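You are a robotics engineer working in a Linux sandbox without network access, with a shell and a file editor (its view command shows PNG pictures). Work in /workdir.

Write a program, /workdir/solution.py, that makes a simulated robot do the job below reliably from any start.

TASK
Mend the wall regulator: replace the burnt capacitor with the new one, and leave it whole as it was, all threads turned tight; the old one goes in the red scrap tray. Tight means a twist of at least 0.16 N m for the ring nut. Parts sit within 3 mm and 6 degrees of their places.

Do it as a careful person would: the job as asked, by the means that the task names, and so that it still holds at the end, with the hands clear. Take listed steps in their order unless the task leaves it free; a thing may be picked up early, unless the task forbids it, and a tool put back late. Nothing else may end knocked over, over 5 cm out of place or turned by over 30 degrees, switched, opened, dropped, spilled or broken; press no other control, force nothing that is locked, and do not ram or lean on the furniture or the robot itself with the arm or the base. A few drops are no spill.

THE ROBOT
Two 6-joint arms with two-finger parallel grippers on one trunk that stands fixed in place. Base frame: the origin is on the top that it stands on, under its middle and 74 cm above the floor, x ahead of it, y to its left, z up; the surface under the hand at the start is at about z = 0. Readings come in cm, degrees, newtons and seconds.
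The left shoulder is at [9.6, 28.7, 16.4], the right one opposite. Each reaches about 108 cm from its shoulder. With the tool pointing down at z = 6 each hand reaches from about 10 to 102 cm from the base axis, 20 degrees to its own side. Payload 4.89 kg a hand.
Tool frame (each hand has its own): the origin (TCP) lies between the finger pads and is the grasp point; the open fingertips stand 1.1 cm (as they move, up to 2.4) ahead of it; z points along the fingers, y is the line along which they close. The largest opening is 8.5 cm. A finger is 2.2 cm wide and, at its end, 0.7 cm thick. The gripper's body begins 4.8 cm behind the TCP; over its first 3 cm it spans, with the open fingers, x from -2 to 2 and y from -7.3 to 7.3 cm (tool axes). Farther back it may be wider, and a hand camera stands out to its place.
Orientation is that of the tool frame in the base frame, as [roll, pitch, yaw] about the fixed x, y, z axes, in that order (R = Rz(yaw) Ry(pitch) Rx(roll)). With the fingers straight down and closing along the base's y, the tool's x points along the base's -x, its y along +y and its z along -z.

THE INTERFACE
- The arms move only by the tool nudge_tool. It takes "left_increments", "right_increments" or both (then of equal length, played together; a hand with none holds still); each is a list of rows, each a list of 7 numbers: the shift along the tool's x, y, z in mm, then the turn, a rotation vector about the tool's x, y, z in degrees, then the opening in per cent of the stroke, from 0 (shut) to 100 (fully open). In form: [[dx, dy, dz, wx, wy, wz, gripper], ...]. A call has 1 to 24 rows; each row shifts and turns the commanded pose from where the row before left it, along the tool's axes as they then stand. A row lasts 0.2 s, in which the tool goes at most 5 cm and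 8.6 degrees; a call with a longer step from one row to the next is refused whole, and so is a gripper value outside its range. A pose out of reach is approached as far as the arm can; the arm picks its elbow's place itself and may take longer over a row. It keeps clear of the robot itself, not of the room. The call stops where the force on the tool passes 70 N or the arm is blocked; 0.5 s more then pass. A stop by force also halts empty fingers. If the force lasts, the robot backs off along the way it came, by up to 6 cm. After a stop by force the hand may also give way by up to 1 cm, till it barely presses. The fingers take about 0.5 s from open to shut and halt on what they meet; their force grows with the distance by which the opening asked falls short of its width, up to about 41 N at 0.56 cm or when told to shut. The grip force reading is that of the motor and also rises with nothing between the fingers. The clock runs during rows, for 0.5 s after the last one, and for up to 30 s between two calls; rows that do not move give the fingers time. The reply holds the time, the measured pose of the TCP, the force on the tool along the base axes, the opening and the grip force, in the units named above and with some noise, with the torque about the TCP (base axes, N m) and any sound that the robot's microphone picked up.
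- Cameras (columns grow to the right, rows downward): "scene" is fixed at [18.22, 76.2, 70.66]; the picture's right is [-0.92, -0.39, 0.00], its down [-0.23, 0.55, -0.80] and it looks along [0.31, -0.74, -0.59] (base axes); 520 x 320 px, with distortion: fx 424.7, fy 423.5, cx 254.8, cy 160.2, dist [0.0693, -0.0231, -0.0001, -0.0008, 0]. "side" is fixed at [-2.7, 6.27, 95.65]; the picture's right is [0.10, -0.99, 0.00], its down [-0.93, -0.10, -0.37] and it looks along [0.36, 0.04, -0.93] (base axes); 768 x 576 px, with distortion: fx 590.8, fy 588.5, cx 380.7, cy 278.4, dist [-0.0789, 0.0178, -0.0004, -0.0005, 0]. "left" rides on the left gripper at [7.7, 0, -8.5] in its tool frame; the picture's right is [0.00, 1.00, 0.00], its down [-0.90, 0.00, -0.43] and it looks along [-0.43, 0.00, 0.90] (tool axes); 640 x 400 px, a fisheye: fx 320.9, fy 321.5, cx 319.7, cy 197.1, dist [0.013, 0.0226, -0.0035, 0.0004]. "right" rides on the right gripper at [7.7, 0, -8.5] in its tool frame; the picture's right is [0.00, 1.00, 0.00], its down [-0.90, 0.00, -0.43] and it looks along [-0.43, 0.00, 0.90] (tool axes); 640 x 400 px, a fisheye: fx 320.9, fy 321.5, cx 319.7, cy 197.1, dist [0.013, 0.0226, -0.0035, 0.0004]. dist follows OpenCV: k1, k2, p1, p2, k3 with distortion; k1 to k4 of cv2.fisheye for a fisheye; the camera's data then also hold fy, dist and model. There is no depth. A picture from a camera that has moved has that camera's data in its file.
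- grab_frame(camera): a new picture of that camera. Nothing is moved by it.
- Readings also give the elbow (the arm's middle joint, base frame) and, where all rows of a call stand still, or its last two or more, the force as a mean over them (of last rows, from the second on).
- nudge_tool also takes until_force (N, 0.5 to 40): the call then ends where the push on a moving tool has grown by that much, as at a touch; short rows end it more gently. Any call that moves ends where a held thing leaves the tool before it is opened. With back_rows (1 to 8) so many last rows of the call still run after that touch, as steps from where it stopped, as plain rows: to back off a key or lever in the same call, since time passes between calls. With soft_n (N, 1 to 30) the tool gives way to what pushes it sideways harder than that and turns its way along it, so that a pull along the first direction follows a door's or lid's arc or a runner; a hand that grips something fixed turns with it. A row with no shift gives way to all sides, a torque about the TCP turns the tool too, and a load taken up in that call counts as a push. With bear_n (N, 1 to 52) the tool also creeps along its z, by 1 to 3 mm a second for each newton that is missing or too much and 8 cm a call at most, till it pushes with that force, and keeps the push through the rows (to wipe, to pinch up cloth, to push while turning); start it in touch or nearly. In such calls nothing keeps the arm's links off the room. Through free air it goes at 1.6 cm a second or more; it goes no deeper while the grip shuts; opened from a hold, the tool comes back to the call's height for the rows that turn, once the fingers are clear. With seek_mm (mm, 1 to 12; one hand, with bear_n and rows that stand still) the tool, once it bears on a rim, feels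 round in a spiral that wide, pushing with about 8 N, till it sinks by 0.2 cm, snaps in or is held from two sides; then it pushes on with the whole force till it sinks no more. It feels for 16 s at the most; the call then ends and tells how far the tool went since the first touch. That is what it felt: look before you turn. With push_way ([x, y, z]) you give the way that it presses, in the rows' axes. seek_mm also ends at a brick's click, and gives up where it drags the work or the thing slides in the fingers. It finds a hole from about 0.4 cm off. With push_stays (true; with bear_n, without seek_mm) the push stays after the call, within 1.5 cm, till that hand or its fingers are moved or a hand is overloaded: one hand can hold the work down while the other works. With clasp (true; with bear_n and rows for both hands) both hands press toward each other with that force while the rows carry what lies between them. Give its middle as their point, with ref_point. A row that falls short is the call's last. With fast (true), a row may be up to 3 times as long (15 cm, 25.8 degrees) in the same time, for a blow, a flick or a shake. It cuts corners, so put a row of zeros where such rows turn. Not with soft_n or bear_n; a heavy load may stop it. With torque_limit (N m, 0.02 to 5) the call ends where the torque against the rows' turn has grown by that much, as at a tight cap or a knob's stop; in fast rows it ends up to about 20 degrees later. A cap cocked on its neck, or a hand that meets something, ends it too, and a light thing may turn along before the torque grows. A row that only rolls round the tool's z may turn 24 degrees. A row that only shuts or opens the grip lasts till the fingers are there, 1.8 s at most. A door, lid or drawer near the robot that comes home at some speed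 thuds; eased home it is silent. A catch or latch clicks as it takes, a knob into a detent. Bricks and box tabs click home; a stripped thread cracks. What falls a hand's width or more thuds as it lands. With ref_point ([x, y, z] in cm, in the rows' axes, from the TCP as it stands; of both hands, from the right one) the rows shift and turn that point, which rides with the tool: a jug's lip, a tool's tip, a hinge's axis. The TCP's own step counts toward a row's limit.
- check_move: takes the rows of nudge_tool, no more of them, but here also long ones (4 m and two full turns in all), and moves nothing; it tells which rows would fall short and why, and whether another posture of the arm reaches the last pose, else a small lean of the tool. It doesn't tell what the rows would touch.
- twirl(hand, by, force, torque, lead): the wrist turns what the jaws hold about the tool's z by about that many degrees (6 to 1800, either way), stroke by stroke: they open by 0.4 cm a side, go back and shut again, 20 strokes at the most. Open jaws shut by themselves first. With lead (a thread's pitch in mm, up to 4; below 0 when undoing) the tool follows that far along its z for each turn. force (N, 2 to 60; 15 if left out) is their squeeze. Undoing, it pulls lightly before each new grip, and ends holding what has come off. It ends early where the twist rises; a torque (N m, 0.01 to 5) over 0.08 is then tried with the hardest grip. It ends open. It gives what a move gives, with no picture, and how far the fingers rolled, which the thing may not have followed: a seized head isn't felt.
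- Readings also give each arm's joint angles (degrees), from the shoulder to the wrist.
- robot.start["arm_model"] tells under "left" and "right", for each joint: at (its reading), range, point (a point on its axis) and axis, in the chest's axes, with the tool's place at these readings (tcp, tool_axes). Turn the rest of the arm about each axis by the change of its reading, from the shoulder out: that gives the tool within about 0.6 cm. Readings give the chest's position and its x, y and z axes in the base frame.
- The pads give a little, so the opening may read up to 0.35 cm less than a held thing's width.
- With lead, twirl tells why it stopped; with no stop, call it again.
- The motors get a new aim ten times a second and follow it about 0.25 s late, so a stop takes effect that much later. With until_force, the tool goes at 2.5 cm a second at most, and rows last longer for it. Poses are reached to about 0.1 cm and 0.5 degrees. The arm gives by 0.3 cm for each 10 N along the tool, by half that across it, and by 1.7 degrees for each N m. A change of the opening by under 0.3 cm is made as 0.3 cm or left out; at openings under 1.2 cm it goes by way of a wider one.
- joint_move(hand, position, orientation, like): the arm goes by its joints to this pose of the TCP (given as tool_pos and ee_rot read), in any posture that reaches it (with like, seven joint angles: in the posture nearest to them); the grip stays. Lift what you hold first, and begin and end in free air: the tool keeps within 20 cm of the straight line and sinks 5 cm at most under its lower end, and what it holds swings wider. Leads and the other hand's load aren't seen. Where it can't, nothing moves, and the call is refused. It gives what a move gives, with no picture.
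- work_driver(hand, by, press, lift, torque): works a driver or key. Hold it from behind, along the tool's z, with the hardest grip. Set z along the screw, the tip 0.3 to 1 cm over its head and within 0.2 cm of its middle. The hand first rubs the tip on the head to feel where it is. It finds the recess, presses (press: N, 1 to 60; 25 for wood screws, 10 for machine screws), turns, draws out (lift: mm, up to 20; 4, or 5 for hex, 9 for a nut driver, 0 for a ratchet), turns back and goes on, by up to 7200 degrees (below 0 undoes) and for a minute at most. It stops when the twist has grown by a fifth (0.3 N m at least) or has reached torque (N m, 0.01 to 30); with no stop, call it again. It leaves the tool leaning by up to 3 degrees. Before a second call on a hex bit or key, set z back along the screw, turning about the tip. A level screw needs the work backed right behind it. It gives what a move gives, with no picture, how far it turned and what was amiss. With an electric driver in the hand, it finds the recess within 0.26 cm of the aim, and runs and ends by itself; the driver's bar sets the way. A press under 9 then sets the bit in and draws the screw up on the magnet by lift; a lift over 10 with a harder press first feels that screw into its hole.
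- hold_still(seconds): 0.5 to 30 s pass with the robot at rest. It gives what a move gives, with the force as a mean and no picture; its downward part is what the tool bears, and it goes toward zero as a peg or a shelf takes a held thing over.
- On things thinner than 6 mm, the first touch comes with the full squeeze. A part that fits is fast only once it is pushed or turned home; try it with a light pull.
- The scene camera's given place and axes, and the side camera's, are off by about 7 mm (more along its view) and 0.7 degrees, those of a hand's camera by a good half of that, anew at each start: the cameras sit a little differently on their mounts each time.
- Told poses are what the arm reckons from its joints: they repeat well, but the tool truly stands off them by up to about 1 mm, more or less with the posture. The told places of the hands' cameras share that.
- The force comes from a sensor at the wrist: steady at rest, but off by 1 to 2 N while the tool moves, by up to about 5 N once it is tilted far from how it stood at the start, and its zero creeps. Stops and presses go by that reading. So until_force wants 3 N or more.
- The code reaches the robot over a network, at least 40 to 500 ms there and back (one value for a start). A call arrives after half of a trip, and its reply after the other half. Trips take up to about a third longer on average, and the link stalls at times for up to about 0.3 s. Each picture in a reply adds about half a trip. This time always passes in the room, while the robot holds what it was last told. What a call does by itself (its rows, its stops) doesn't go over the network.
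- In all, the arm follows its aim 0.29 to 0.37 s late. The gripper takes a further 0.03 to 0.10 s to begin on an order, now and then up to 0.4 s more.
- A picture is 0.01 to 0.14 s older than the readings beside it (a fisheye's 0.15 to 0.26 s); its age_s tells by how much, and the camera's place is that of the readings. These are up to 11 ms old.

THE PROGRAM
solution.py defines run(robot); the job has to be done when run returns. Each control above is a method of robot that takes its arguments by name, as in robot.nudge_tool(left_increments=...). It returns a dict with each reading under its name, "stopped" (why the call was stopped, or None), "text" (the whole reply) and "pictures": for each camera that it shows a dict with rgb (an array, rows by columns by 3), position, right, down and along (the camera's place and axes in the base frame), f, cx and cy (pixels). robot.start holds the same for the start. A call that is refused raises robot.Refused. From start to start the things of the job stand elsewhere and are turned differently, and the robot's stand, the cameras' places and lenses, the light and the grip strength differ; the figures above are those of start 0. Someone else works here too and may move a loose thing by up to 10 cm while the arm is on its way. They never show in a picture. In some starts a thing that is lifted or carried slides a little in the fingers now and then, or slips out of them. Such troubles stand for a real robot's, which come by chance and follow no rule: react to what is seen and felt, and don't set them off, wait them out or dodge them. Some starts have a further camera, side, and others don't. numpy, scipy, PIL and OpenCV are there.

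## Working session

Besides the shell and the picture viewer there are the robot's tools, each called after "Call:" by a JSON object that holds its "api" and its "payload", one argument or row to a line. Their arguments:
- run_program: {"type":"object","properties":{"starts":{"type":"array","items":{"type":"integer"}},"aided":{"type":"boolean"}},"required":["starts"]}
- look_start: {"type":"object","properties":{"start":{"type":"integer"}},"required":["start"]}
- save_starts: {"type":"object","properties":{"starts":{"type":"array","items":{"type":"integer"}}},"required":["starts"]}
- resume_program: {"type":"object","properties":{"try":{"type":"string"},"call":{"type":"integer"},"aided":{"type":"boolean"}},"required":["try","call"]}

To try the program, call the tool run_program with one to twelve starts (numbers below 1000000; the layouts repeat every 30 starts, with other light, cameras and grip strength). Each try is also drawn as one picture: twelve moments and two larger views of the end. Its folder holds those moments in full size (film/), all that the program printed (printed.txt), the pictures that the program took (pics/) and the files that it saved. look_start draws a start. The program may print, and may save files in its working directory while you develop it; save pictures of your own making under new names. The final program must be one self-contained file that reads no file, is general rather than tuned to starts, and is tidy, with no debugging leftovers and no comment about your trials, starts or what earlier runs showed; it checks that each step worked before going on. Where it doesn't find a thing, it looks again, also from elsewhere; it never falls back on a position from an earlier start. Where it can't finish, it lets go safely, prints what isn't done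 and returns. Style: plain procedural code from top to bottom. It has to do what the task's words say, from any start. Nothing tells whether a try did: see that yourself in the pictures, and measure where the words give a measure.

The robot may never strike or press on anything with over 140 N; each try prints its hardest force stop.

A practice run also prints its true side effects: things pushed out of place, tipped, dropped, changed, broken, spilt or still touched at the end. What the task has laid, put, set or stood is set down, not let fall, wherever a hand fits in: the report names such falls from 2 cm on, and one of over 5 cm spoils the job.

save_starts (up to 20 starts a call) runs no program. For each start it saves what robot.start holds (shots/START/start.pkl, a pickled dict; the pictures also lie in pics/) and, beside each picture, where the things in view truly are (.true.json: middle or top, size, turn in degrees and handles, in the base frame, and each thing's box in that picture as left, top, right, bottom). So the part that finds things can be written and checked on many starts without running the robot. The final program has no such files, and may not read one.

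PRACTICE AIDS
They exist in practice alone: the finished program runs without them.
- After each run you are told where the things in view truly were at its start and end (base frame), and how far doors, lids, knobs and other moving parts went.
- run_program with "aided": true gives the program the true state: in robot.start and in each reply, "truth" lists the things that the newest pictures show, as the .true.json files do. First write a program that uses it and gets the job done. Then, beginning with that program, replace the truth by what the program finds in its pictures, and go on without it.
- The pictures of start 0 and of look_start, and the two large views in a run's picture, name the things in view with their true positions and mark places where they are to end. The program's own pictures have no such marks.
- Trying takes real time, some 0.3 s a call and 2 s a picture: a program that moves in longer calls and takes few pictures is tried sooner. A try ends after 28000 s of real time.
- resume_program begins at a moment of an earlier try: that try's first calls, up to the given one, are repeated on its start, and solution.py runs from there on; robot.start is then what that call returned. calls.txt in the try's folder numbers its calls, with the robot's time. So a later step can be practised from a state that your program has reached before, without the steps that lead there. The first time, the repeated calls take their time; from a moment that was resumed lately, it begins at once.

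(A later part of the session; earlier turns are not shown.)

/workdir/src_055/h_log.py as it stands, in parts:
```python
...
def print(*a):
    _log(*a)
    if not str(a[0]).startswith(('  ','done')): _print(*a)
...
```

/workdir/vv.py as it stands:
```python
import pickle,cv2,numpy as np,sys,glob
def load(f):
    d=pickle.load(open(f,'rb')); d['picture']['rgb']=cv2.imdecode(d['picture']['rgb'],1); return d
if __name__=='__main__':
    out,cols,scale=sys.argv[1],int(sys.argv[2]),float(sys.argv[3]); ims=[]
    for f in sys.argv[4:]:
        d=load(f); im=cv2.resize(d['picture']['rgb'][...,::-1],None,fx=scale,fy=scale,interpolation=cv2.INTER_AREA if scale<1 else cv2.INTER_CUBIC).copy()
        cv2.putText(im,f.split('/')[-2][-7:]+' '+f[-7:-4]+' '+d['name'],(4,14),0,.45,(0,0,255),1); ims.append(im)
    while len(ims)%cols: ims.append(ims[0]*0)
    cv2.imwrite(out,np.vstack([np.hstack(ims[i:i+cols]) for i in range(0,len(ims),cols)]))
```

Call:
{"api": "run_program", "payload": {
  "starts": [213,220,223,233,234,219]
}}

```text
start 213: the program ran to its end; ended at 772 s after 361 calls; force stops 0; side effects: none; picture: runs/060_start213/film.png
truly, at the start (base frame, cm): regulator base middle [14.8, 10.7, 2.8], turned -159.0 degrees; new capacitor middle [10.0, 18.5, 1.1], turned 75.0 degrees; regulator cover middle [14.8, 10.7, 1.9], turned -159.0 degrees; ring nut middle [12.7, 10.0, 3.9], turned -159.0 degrees; speed knob middle [12.7, 10.0, 5.4], turned -159.0 degrees; red scrap tray top [22.7, -5.0, 0.4], turned -92.0 degrees; regulator leaflet middle [41.3, 21.7, 13.3], turned -89.0 degrees; scrap tray middle [22.7, -5.0, 1.3], turned -92.0 degrees
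truly, at the end (base frame, cm): regulator base middle [15.1, 11.3, 2.8], turned -159.0 degrees; new capacitor middle [17.1, 12.1, 1.9], turned -159.0 degrees; regulator cover middle [15.0, 11.3, 1.9], turned -159.0 degrees; ring nut middle [13.0, 10.6, 3.9], turned 77.0 degrees; speed knob middle [13.0, 10.6, 5.4], turned -160.0 degrees; burnt capacitor middle [22.8, -4.9, 1.5], turned 87.0 degrees; red scrap tray top [22.7, -5.0, 0.4], turned -92.0 degrees; regulator leaflet middle [41.3, 21.7, 13.3], turned -89.0 degrees
seat the new capacitor: the fingers did not close on the new capacitor
real seconds 875 cpu 28

start 220: the program ran to its end; ended at 816 s after 363 calls; force stops 0; side effects: none; picture: runs/060_start220/film.png
truly, at the start (base frame, cm): regulator base middle [14.5, 18.8, 2.8], turned -154.0 degrees; new capacitor middle [7.0, 9.0, 1.1], turned 158.0 degrees; regulator cover middle [14.5, 18.8, 1.9], turned -154.0 degrees; ring nut middle [12.5, 17.9, 3.9], turned -154.0 degrees; speed knob middle [12.5, 17.9, 5.4], turned -154.0 degrees; red scrap tray top [17.0, -3.8, 0.4], turned 102.0 degrees; regulator leaflet middle [45.5, 22.5, 13.3], turned -92.0 degrees; scrap tray middle [17.0, -3.8, 1.3], turned 102.0 degrees
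truly, at the end (base frame, cm): regulator base middle [14.7, 18.4, 2.8], turned -155.0 degrees; new capacitor middle [16.6, 19.3, 1.9], turned -155.0 degrees; regulator cover middle [14.7, 18.4, 1.9], turned -155.0 degrees; ring nut middle [12.7, 17.5, 3.9], turned -99.0 degrees; speed knob middle [12.7, 17.5, 5.4], turned -156.0 degrees; burnt capacitor middle [17.1, -4.0, 1.5], turned 102.0 degrees; red scrap tray top [17.0, -3.8, 0.4], turned 102.0 degrees; regulator leaflet middle [45.5, 22.5, 13.3], turned -92.0 degrees
seat the new capacitor: the fingers did not close on the new capacitor
real seconds 871 cpu 27

start 223: the program ran to its end; ended at 725 s after 329 calls; force stops 0; side effects: none; picture: runs/060_start223/film.png
truly, at the start (base frame, cm): regulator base middle [13.9, 4.9, 2.8], turned -52.0 degrees; new capacitor middle [26.4, 14.1, 1.1], turned 22.0 degrees; regulator cover middle [13.9, 4.9, 1.9], turned -52.0 degrees; speed knob middle [15.2, 3.2, 5.4], turned -52.0 degrees; red scrap tray top [22.3, -17.7, 0.4], turned -170.0 degrees; regulator leaflet middle [47.8, 5.0, 13.3], turned -70.0 degrees; scrap tray middle [22.3, -17.7, 1.3], turned -170.0 degrees
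truly, at the end (base frame, cm): regulator base middle [14.0, 4.8, 2.8], turned -52.0 degrees; new capacitor middle [12.7, 6.6, 1.9], turned -52.0 degrees; regulator cover middle [13.9, 4.8, 1.9], turned -52.0 degrees; ring nut middle [15.3, 3.1, 3.9], turned 12.0 degrees; speed knob middle [15.3, 3.1, 5.4], turned -51.0 degrees; burnt capacitor middle [22.4, -17.5, 1.5], turned 10.0 degrees; red scrap tray top [22.3, -17.7, 0.4], turned -170.0 degrees; regulator leaflet middle [47.8, 5.0, 13.3], turned -70.0 degrees
real seconds 946 cpu 18

start 233: the program ran to its end; ended at 1035 s after 446 calls; force stops 0; side effects: none; picture: runs/060_start233/film.png
truly, at the start (base frame, cm): regulator base middle [23.4, 34.2, 2.8], turned -130.0 degrees; new capacitor middle [37.9, 8.6, 1.1], turned 137.0 degrees; regulator cover middle [23.4, 34.2, 1.9], turned -130.0 degrees; ring nut middle [22.0, 32.5, 3.9], turned -130.0 degrees; speed knob middle [22.0, 32.5, 5.4], turned -130.0 degrees; red scrap tray top [25.0, 13.9, 0.4], turned -131.0 degrees; regulator leaflet middle [53.4, 21.3, 13.3], turned -88.0 degrees; scrap tray middle [25.0, 13.9, 1.3], turned -131.0 degrees
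truly, at the end (base frame, cm): regulator base middle [23.6, 33.9, 2.8], turned -130.0 degrees; new capacitor middle [25.0, 35.5, 1.9], turned -130.0 degrees; regulator cover middle [23.6, 33.9, 1.9], turned -130.0 degrees; ring nut middle [22.2, 32.2, 3.9], turned 86.0 degrees; speed knob middle [22.2, 32.2, 5.4], turned -130.0 degrees; burnt capacitor middle [25.1, 13.8, 1.5], turned 138.0 degrees; red scrap tray top [25.0, 13.9, 0.4], turned -131.0 degrees; regulator leaflet middle [53.4, 21.3, 13.3], turned -88.0 degrees
undo the ring nut: the nut slipped out of the right hand
tighten the ring nut: the nut slipped out of the right hand
tighten the ring nut: the thread does not take the nut
real seconds 1111 cpu 32

start 234: the program ran to its end; ended at 752 s after 320 calls; force stops 0; side effects: none; picture: runs/060_start234/film.png
truly, at the start (base frame, cm): regulator base middle [31.9, 24.5, 2.8], turned -70.0 degrees; new capacitor middle [11.9, 3.9, 1.1], turned 175.0 degrees; regulator cover middle [31.9, 24.5, 1.9], turned -70.0 degrees; ring nut middle [32.7, 22.5, 3.9], turned -70.0 degrees; speed knob middle [32.7, 22.5, 5.4], turned -70.0 degrees; red scrap tray top [30.3, 4.7, 0.4], turned -97.0 degrees; regulator leaflet middle [52.4, 30.8, 13.3], turned -94.0 degrees; scrap tray middle [30.3, 4.7, 1.3], turned -97.0 degrees
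truly, at the end (base frame, cm): regulator base middle [32.0, 24.6, 2.8], turned -70.0 degrees; new capacitor middle [31.3, 26.7, 1.9], turned -71.0 degrees; regulator cover middle [32.1, 24.6, 1.9], turned -70.0 degrees; ring nut middle [32.8, 22.5, 3.9], turned 172.0 degrees; speed knob middle [32.8, 22.5, 5.4], turned -71.0 degrees; burnt capacitor middle [30.4, 4.7, 1.5], turned 83.0 degrees; red scrap tray top [30.3, 4.7, 0.4], turned -97.0 degrees; regulator leaflet middle [52.4, 30.8, 13.3], turned -94.0 degrees
real seconds 842 cpu 22

start 219: the program ran to its end; ended at 776 s after 359 calls; force stops 0; side effects: none; picture: runs/060_start219/film.png
truly, at the start (base frame, cm): regulator base middle [10.8, -9.9, 2.8], turned -104.0 degrees; new capacitor middle [23.4, 12.1, 1.1], turned 87.0 degrees; regulator cover middle [10.8, -9.9, 1.9], turned -104.0 degrees; ring nut middle [10.3, -12.1, 3.9], turned -104.0 degrees; speed knob middle [10.3, -12.1, 5.4], turned -104.0 degrees; red scrap tray top [28.4, -7.5, 0.4], turned -89.0 degrees; regulator leaflet middle [58.8, 7.1, 13.3], turned -88.0 degrees; scrap tray middle [28.4, -7.5, 1.3], turned -89.0 degrees
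truly, at the end (base frame, cm): regulator base middle [10.8, -9.6, 2.8], turned -104.0 degrees; new capacitor middle [11.3, -7.5, 1.9], turned -103.0 degrees; regulator cover middle [10.8, -9.6, 1.9], turned -104.0 degrees; ring nut middle [10.2, -11.8, 3.9], turned -89.0 degrees; speed knob middle [10.2, -11.8, 5.4], turned -105.0 degrees; burnt capacitor middle [28.7, -7.5, 1.5], turned 90.0 degrees; red scrap tray top [28.8, -7.6, 0.4], turned -91.0 degrees; regulator leaflet middle [58.8, 7.1, 13.3], turned -88.0 degrees
pull the knob off: the regulator slipped out of the right hand
tighten the ring nut: the nut slipped out of the right hand
real seconds 872 cpu 25
```

```bash
cd /workdir && for s in 213 220; do echo == $s; grep -e 'view.*new cap' -e 'did not close' runs/060_start$s/log.txt | cut -c1-120; done; for s in 233 219; do echo == $s; grep -e ' view [0-9].* nut' -e '^[a-ce-z]' -e 'left the tool' -e twirl -e 'view [1-6] ' runs/060_start$s/log.txt | cut -c1-135; done
```

```text
== 213
   view 1 new capacitor [9.63, 18.34, 0.0, 75.35]  
   view 16 new capacitor [9.72, 18.56, 0.0, 75.33]  
seat the new capacitor: the fingers did not close on the new capacitor
   view 18 new capacitor [2.98, 12.63, 0.0, 69.58]  
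   view 19 new capacitor [2.86, 12.56, 0.0, 70.18]  
   view 21 new capacitor [30.52, -18.66, 0.0, -118.52]  
== 220
   view 1 new capacitor [6.34, 8.36, 0.0, 157.58]  
   view 16 new capacitor [6.8, 9.14, 0.0, 157.46]  
seat the new capacitor: the fingers did not close on the new capacitor
   view 18 new capacitor [16.84, -5.56, 0.4, 19.39]  
   view 19 new capacitor NOT SEEN  
   view 20 new capacitor [12.95, 14.95, 0.0, 157.66]  
   view 21 new capacitor [13.25, 14.0, 0.0, 157.81]  
   view 23 new capacitor [34.89, -8.28, 0.0, -137.46]  
== 233
   view 1 regulator [23.56, 34.58, 0.0, -129.85]  
   view 1 tray [25.16, 14.35, 0.0, 48.93]  
   view 1 new capacitor [38.06, 9.08, 0.0, 136.42]  
   view 3 regulator [23.68, 33.73, 0.0, -129.7]  
   view 4 regulator [35.3, 24.98, 0.0, -90.1]  
      t218 r glide<carry<set_down n21 [31.73, 15.88, 7.11, 353.4, -0.0] F [0.2, 0.5, 0.2] Tz -0.01 w 0.0 31.5 STOP stopped in row 7 (ri
undo the ring nut: the nut slipped out of the right hand
   view 11 nut [34.01, 17.4, 0.0, -90.6]  
   view 12 nut [34.08, 17.38, 0.0, -90.6]  
   view 13 nut [24.62, 1.02, 0.0, -90.47]  
   view 27 nut [24.59, 1.0, 0.0, -90.47]  
      t491 r glide<carry<insert n19 [31.25, 14.21, 6.28, 319.7, -0.0] F [0.7, 0.7, 0.5] Tz -0.01 w 0.0 31.4 STOP stopped in row 12 (rig
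tighten the ring nut: the nut slipped out of the right hand
   view 28 nut [31.47, 10.45, 0.0, -124.3]  
   view 29 nut [31.46, 10.46, 0.0, -124.3]  
   view 30 nut [31.48, 10.46, 0.0, -124.3]  
   view 31 nut [36.53, 11.45, 0.0, -90.58]  
   view 34 nut [36.56, 11.44, 0.0, -90.58]  
tighten the ring nut: the thread does not take the nut
   view 35 nut [24.64, 0.86, 0.0, -90.8]  
   view 38 nut [24.63, 0.83, 0.0, -90.8]  
      t788 r twirl rolled 168.0 raised 0.06 [35.72, 22.91, 6.18, 185.0, -0.1] F [0.1, 0.4, 0.8] Tz -0.02 w 3.89 0.1  ['fingers rolled: 
      t815 r twirl rolled 122.0 raised 0.01 [35.83, 22.87, 6.27, 264.5, -0.0] F [0.2, 0.8, 0.4] Tz -0.02 w 3.81 0.0 STOP the twist at t
      t840 r twirl rolled 43.0 raised -0.01 [35.86, 22.9, 6.21, 292.4, -0.2] F [0.9, 0.7, 0.3] Tz -0.01 w 3.85 0.1 STOP the twist at th
      t873 r twirl rolled 58.0 raised -0.03 [35.86, 22.9, 6.23, 286.8, -0.4] F [0.1, 1.2, 0.1] Tz -0.03 w 3.85 0.2 STOP the twist at th
      t894 r twirl rolled 1.0 raised -0.03 [35.88, 22.82, 6.21, 349.1, -0.7] F [0.6, 0.9, 0.8] Tz -0.02 w 3.81 0.1 STOP the twist at th
      t915 r twirl rolled 0.0 raised -0.03 [35.93, 22.81, 6.23, 349.21, -0.7] F [1.5, 0.1, 0.5] Tz -0.02 w 3.85 0.0 STOP the twist at t
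      t936 r twirl rolled 1.0 raised -0.03 [35.97, 22.84, 6.25, 349.41, -0.8] F [0.7, 0.7, 0.2] Tz -0.01 w 3.81 0.1 STOP the twist at t
real seconds 1111 cpu 32
== 219
   view 1 regulator [11.1, -9.27, 0.0, -104.12]  
   view 1 tray [28.47, -8.73, 0.0, 90.77]  
   view 1 new capacitor [23.34, 11.33, 0.0, 86.55]  
   view 3 regulator [10.87, -9.61, 0.0, -104.14]  
pull the knob off: the regulator slipped out of the right hand
   view 4 regulator [12.5, -10.21, 0.0, -107.79]  
   view 5 regulator [12.54, -10.19, 0.0, -107.74]  
   view 6 regulator [16.99, -5.0, 0.0, -120.39]  
   view 24 nut [11.01, -15.57, 0.0, -120.2]  
      t453 r glide<carry<insert n23 [9.25, -12.73, 7.02, 239.8, -0.2] F [0.7, -0.3, -0.1] Tz 0.03 w 0.0 27.1 STOP stopped in row 5 (rig
tighten the ring nut: the nut slipped out of the right hand
   view 25 nut [9.78, -14.12, 0.0, 155.8]  
   view 28 nut [9.79, -14.13, 0.0, 155.8]  
      t593 r twirl rolled 168.0 raised 0.06 [16.15, -7.61, 6.19, 154.7, 0.2] F [0.9, -1.0, 0.8] Tz 0.02 w 3.88 0.0  ['fingers rolled: 1
      t620 r twirl rolled 123.0 raised 0.01 [16.2, -7.52, 6.26, 226.8, 0.1] F [-0.1, -0.8, 0.5] Tz 0.0 w 3.8 0.1 STOP the twist at the 
      t642 r twirl rolled 19.0 raised 0.00 [16.22, -7.52, 6.15, 285.8, 0.1] F [0.8, -0.3, 0.1] Tz 0.03 w 3.8 0.1 STOP the twist at the 
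      t663 r twirl rolled 0.0 raised 0.00 [16.27, -7.54, 6.26, 313.4, -0.2] F [0.2, -0.7, 0.1] Tz 0.01 w 3.8 0.0 STOP the twist at the 
      t683 r twirl rolled 9.0 raised -0.00 [16.33, -7.54, 6.17, 300.7, -0.2] F [-0.4, 0.0, -0.2] Tz 0.0 w 3.8 0.1 STOP the twist at the
real seconds 872 cpu 25
```

View /workdir/runs/060_start219/film.png

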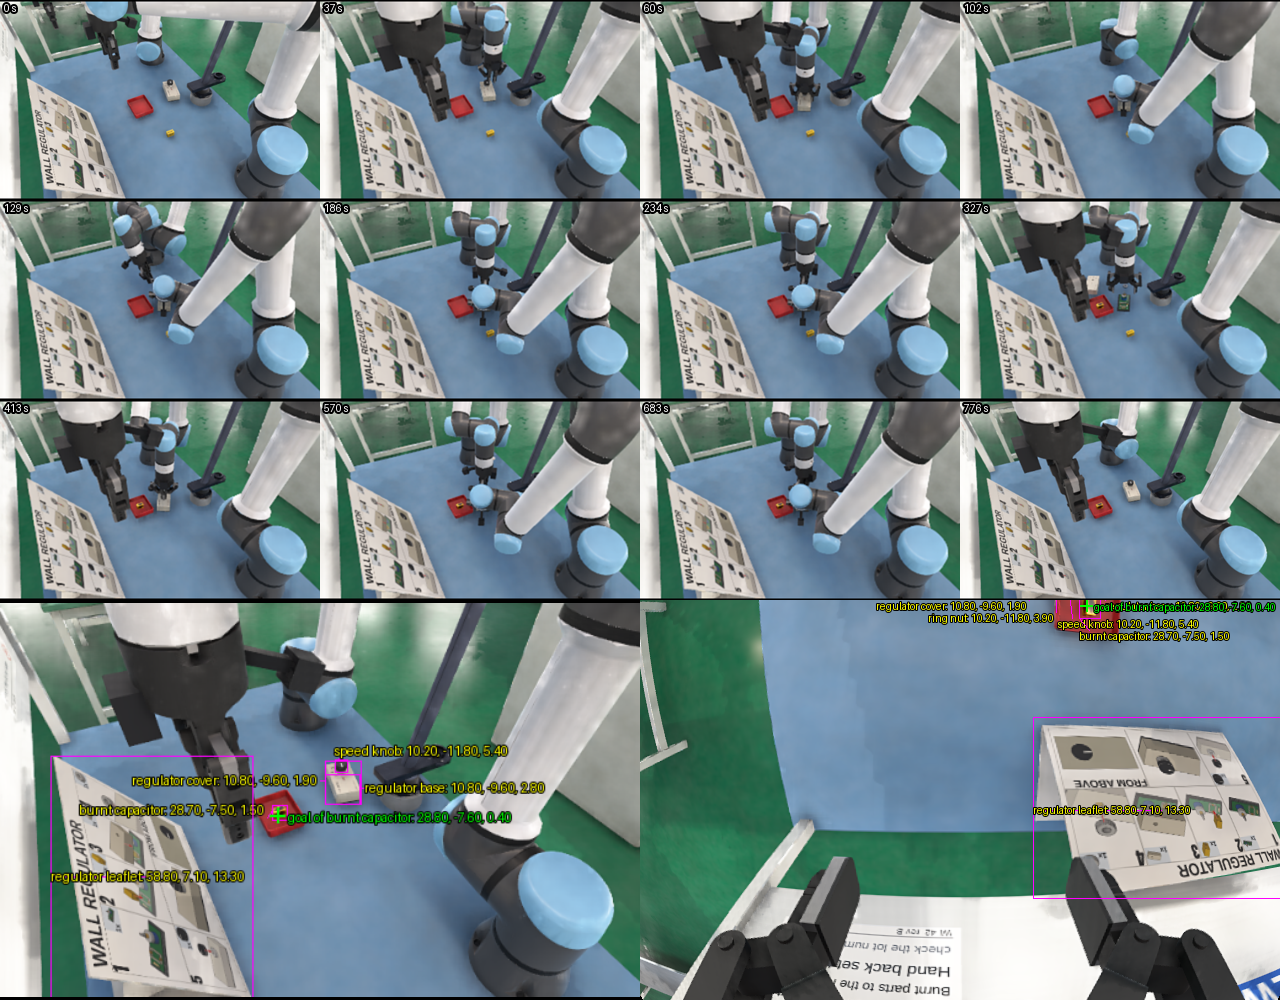

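```bash
cd /workdir && python - <<'E'
import numpy as np,glob,pickle,cv2
from vv import load
g={}; exec(''.join(open('src/'+f).read() for f in ('a_head.py','b_vision.py')),g)
for f in sorted(glob.glob('runs/060_start219/view*.pkl')):
    d=load(f)
    if 'tray' not in d['places'] or 'right' not in d['mounts'] or d['hand']!='right': continue
    g['mounts'].clear(); g['mounts'].update(d['mounts'])
    v={'hand':d['hand'],'picture':d['picture'],**g['read_colours'](d['picture']['rgb'])}
    p,sc,su=g['fit_outline'](v,'red',g['SIZE']['tray'],np.array([28.5,-7.5,0,90]))
    if su>.4: print(f[-7:-4],d['name'],p.round(2),round(su,2))
for r in sorted(glob.glob('runs/0[56]*_start*/state01.pkl'))[-24:]:
    b=pickle.load(open(r,'rb'))['job']['bare']; ys=g['GRID'][0,:,1]
    print(r[5:17],[float(g['GRID'][np.argmax(b[:,np.argmin(abs(ys-y))]),0,0]) for y in(-20,-12,12,20)],end='; ')
E
echo; grep -v 'wind\|regrip' runs/060_start219/log.txt | sed -n 18,75p | cut -c1-135
```

```text
011 regulator [28.56 -7.59  0.   90.33] 0.76
012 regulator [28.58 -7.66  0.   90.53] 0.71
013 regulator [28.58 -7.57  0.   90.28] 0.73
014 tray [28.5  -7.54  0.   90.62] 1.0
015 regulator [28.57 -7.56  0.   90.31] 0.78
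016 burnt capacitor [28.51 -7.55  0.   90.59] 1.0
017 regulator [28.58 -7.56  0.   90.35] 0.87
018 new capacitor [28.8  -7.56  0.   92.03] 0.62
019 regulator [28.57 -7.57  0.   90.31] 0.85
020 regulator [28.55 -7.59  0.   90.29] 0.79
021 cover [28.61 -7.22  0.   90.43] 0.8
022 regulator [28.57 -7.58  0.   90.29] 0.77
023 regulator [28.59 -7.64  0.   90.45] 0.7
024 nut [28.77 -7.39  0.   90.9 ] 0.6
025 nut [29.02 -7.54  0.   90.8 ] 0.81
026 regulator [28.68 -7.6   0.   89.93] 0.76
027 regulator [28.7  -7.68  0.   90.08] 0.67
028 nut [28.67 -7.52  0.   90.29] 0.9
029 regulator [29.03 -7.67  0.   88.95] 0.71
030 knob [29.1  -7.45  0.   89.57] 0.72
031 regulator [28.99 -7.67  0.   89.03] 0.76
032 regulator [29.   -7.71  0.   89.08] 0.67
033 regulator [29.   -7.7   0.   89.08] 0.68
034 regulator [29.04 -7.59  0.   89.4 ] 0.99
035 burnt capacitor [28.95 -7.63  0.   89.22] 1.0
052_start135 [-4.0, -4.0, -4.0, -4.0]; 052_start137 [-4.0, -4.0, -4.0, -4.0]; 053_start138 [-4.0, -4.0, -4.0, -4.0]; 053_start139 [-4.0, -4.0, -4.0, -4.0]; 053_start141 [-4.0, -4.0, -4.0, -4.0]; 053_start145 [-4.0, -4.0, -4.0, -4.0]; 053_start146 [-4.0, -4.0, -4.0, -4.0]; 053_start148 [-4.0, -4.0, -4.0, -4.0]; 055_start153 [-4.0, -4.0, -4.0, -4.0]; 055_start158 [-4.0, -4.0, -4.0, -4.0]; 055_start160 [-4.0, -4.0, -4.0, -4.0]; 055_start164 [-4.0, -4.0, -4.0, -4.0]; 055_start173 [-4.0, -4.0, -4.0, -4.0]; 055_start174 [-4.0, -4.0, -4.0, -4.0]; 056_start183 [-4.0, -4.0, -4.0, -4.0]; 056_start185 [-4.0, -4.0, -4.0, -4.0]; 056_start196 [-4.0, -4.0, -4.0, -4.0]; 056_start203 [-4.0, -4.0, -4.0, -4.0]; 060_start213 [-4.0, -4.0, -4.0, -4.0]; 060_start219 [-4.0, -4.0, -4.0, -4.0]; 060_start220 [-4.0, -4.0, -4.0, -4.0]; 060_start223 [-4.0, -4.0, -4.0, -4.0]; 060_start233 [-4.0, -4.0, -4.0, -4.0]; 060_start234 [-4.0, -4.0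, -4.0, -4.0]; 
      t37 r glide<let_go<free_hands n3 [10.97, -9.59, 9.96, 255.7, -0.1] F [0.0, -0.5, -0.2] Tz -0.01 w 1.6 0.0  
      t39 r glide<view_from<look n4 [11.46, -7.11, 10.52, 255.7, -0.0] F [0.3, -0.2, -0.6] Tz 0.01 w 8.48 0.1  
   view 4 regulator [12.5, -10.21, 0.0, -107.79]  
      t44 r glide<view_from<look n4 [13.27, -7.77, 10.52, 252.6, -0.1] F [-0.8, 0.5, -0.1] Tz 0.01 w 8.48 0.0  
   view 5 regulator [12.54, -10.19, 0.0, -107.74]  
      t47 r glide<travel<close_on n2 [12.52, -10.15, 10.51, 252.6, 0.1] F [0.3, 0.2, 0.1] Tz 0.02 w 7.88 0.1  
      t51 r feel_down<close_on<take n8 [12.55, -10.14, 3.51, 252.6, -0.1] F [0.5, 0.1, 0.3] Tz 0.01 w 7.88 0.2  
      t53 r set_jaws<pinch<close_on n1 [12.54, -10.15, 3.52, 252.6, -0.0] F [0.2, -0.2, 0.5] Tz 0.01 w 5.88 48.6  
      t55 r glide<carry<set_down n2 [12.51, -10.15, 5.25, 252.6, -0.0] F [-0.1, -0.4, -2.7] Tz 0.01 w 5.88 48.5  
      t57 r glide<carry<set_down n6 [17.0, -5.01, 7.76, 240.3, 0.3] F [-0.2, -0.4, -2.0] Tz -0.01 w 5.88 48.4  
      t60 r feel_down<set_down<bring n13 [17.02, -5.02, 3.59, 239.9, 0.3] F [0.1, -0.2, -2.3] Tz 0.0 w 5.88 48.7 STOP stopped in row 12
      t62 r set_jaws<let_go<set_down n1 [17.03, -5.01, 3.59, 239.9, 0.3] F [0.2, -0.2, -0.3] Tz 0.01 w 7.48 0.1  
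      t63 r glide<let_go<set_down n4 [16.96, -4.95, 10.52, 239.9, -0.0] F [0.2, -0.7, -0.5] Tz -0.01 w 7.48 0.0  
      t65 r glide<view_from<look n4 [18.27, -2.77, 10.46, 239.9, -0.0] F [-0.1, -0.6, 0.5] Tz 0.0 w 8.52 0.0  
   view 6 regulator [16.99, -5.0, 0.0, -120.39]  
      t70 r glide<view_from<calibrate n16 [18.88, -6.53, 10.5, 140.0, -0.2] F [0.4, -0.2, 0.4] Tz 0.0 w 8.52 0.1  
      t74 r glide<view_from<calibrate n10 [19.41, -4.29, 16.99, 194.9, -0.0] F [0.6, -0.3, 0.0] Tz -0.01 w 8.52 0.0  
      t79 r glide<view_from<calibrate n15 [16.37, -2.57, 14.01, 284.7, -0.3] F [0.0, -0.5, 0.5] Tz 0.02 w 8.52 0.0  
      t82 r glide<view_from<calibrate n10 [14.65, -4.09, 10.52, 339.4, -0.0] F [0.6, -0.1, 0.1] Tz 0.0 w 8.52 0.1  
   mount {'right': [-0.12, -0.42, -0.27, -0.47, 0.07, 0.03]} [  16.92   -5.33    0.   -120.33]
      t87 r glide<view_from<look n16 [18.25, -3.13, 10.47, 239.6, -0.2] F [-0.4, -1.0, 0.1] Tz 0.0 w 8.52 0.0  
   view 11 regulator [16.92, -5.36, 0.0, -120.32]  
      t91 r glide<rest<make_way_for n13 [46.0, -28.54, 46.1, 180.0, 0.0] F [-0.1, -0.2, 0.1] Tz 0.0 w 8.52 0.1  
      t96 l glide<travel<close_on n17 [16.29, -6.37, 10.44, 59.82, 37.8] F [0.3, -1.0, -0.8] Tz -0.08 w 7.52 0.1  
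      t100 l feel_down<close_on<steady n8 [16.25, -6.36, 2.73, 59.86, 37.9] F [0.0, -1.0, -0.6] Tz -0.05 w 7.52 0.1  
      t102 l set_jaws<pinch<close_on n1 [16.27, -6.36, 2.77, 59.82, 37.9] F [-0.2, -1.3, 2.6] Tz -0.08 w 5.88 48.8  
      t105 r glide<travel<close_on n13 [15.44, -8.02, 10.47, 239.8, 20.0] F [-0.4, -1.6, 1.7] Tz 0.05 w 4.16 0.0  
      t108 r feel_down<close_on<take n4 [15.49, -7.92, 7.32, 239.73, 19.9] F [-1.0, -0.4, 1.7] Tz 0.0 w 4.16 0.1  
      t109 r set_jaws<pinch<close_on n1 [15.44, -7.9, 7.35, 239.73, 20.0] F [-1.3, -0.9, 2.0] Tz 0.04 w 3.0 48.7  
      t113 r glide<pull_knob<attempt n15 [15.49, -7.86, 10.41, 239.73, 20.0] F [-0.8, -0.9, 0.2] Tz -0.01 w 3.0 49.2  ['heard: pop']
      t115 r glide<carry<set_down n1 [15.49, -7.86, 11.28, 239.73, 20.0] F [-0.7, -1.0, 0.3] Tz 0.02 w 3.0 49.0  
      t129 r glide<carry<set_down n57 [19.08, -17.29, 7.98, 329.7, 19.7] F [-0.6, 0.2, 0.6] Tz 0.0 w 3.0 49.2  
      t134 r feel_down<set_down<park n14 [19.03, -17.37, 2.72, 329.73, 19.8] F [0.1, -0.5, 1.0] Tz 0.0 w 3.0 48.9 STOP stopped in row 1
      t135 r set_jaws<let_go<set_down n1 [19.03, -17.37, 2.72, 329.73, 19.8] F [0.2, 0.0, 0.3] Tz 0.01 w 4.56 0.0  
      t137 r glide<let_go<set_down n4 [19.04, -17.33, 10.53, 329.67, 20.0] F [-0.4, 0.3, 0.1] Tz -0.02 w 4.56 0.0  
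done: pull the knob off
      t138 l set_jaws<steady<steady_for_nut n1 [16.28, -6.35, 2.76, 59.86, 38.1] F [-0.1, -1.4, -0.6] Tz -0.05 w 7.28 0.0  
      t141 l feel_down<steady<steady_for_nut n5 [18.68, -2.2, 2.8, 59.86, 38.1] F [-0.5, -1.4, -1.0] Tz -0.03 w 7.28 0.1  
      t142 l set_jaws<pinch<steady n1 [18.68, -2.2, 2.83, 59.82, 38.1] F [-0.7, -1.1, 2.5] Tz -0.06 w 5.88 47.8  
      t144 l steady<steady_for_nut<undo_nut n3 [18.69, -2.2, 2.82, 59.82, 38.1] F [-1.7, -0.6, 8.5] Tz -0.11 w 5.88 48.2  
      t148 r glide<view_from<look n15 [18.24, -3.15, 10.55, 239.7, -0.0] F [-0.1, -0.7, 0.0] Tz 0.02 w 8.52 0.2  
   view 12 regulator [17.0, -5.4, 0.0, -120.13]  
      t152 r glide<travel<close_on n12 [15.91, -7.34, 10.52, 155.9, 0.1] F [0.8, 0.2, 0.1] Tz 0.02 w 3.84 0.1  
      t155 r feel_down<close_on<undo_nut n5 [15.91, -7.26, 6.33, 156.0, 0.1] F [0.0, 0.1, 0.0] Tz 0.02 w 3.84 0.0  
      t156 r set_jaws<pinch<close_on n1 [15.91, -7.27, 6.34, 156.1, 0.1] F [1.0, 0.4, 0.3] Tz 0.06 w 2.56 48.5  
      t234 r glide<undo_nut<attempt n10 [15.91, -7.2, 8.58, 323.8, 0.1] F [0.4, -0.2, -0.7] Tz 0.0 w 2.6 48.6  
      t235 r glide<carry<set_down n1 [15.9, -7.23, 9.37, 323.8, 0.1] F [0.5, -0.3, -0.5] Tz -0.01 w 2.6 48.7  
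      t239 r glide<carry<set_down n13 [10.99, -15.47, 3.6, 323.8, -0.0] F [0.2, -0.1, -0.2] Tz 0.0 w 2.6 48.8  
      t241 r feel_down<set_down<park n9 [10.99, -15.47, 2.65, 323.8, -0.0] F [0.5, 0.0, -0.3] Tz 0.02 w 2.6 48.5 STOP stopped in row 9 
      t242 r set_jaws<let_go<set_down n1 [10.99, -15.47, 2.65, 323.8, -0.0] F [0.1, -0.1, -0.2] Tz 0.01 w 4.16 0.0  
      t244 r glide<let_go<set_down n4 [10.98, -15.54, 10.54, 323.8, 0.1] F [0.4, 0.5, -0.4] Tz -0.01 w 4.16 0.1  
      t249 r glide<rest<let_go n19 [46.03, -28.73, 45.89, 179.8, -0.1] F [0.1, -0.1, 0.3] Tz 0.02 w 4.16 0.0  
      t250 l set_jaws<let_go<free_hands n1 [18.69, -2.23, 2.59, 59.82, 38.2] F [-0.4, -1.6, -0.6] Tz -0.04 w 7.48 0.0  
      t252 l glide<let_go<free_hands n4 [18.69, -2.2, 10.25, 59.82, 38.2] F [0.2, -1.5, -0.9] Tz -0.1 w 7.48 0.0  
done: undo the ring nut
      t256 l glide<rest<make_way_for n17 [46.03, 28.58, 45.77, 180.1, -0.1] F [0.5, -0.4, 0.2] Tz 0.02 w 7.48 0.1  
      t260 r glide<view_from<look n15 [18.24, -3.26, 10.45, 239.9, 0.1] F [0.0, -0.5, 0.9] Tz 0.02 w 8.48 0.1  
   view 13 regulator [17.02, -5.4, 0.0, -120.12]  
```

```bash
cd /workdir && cat mk.sh && wc -l src/*.py && grep -n "GRID\[..., 0\]" src/*.py
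```

```text
#!/bin/bash
# mk.sh [extra parts]: build solution.py
cd /workdir/src && cat a_head.py b_vision.py c_plan.py d_steps.py "$@" > ../solution.py && python -m py_compile ../solution.py && echo built
  493 src/a_head.py
  381 src/b_vision.py
  197 src/c_plan.py
  517 src/d_steps.py
   69 src/h_log.py
   33 src/h_truth.py
   19 src/x_cover.py
   18 src/x_drop.py
   10 src/x_go.py
   33 src/x_probe.py
    9 src/x_rim.py
    4 src/x_survey.py
    7 src/x_t1.py
   14 src/x_tight.py
   19 src/x_top.py
 1823 total
src/b_vision.py:190:    floors = {0: GRID[..., 0] > 2}
```

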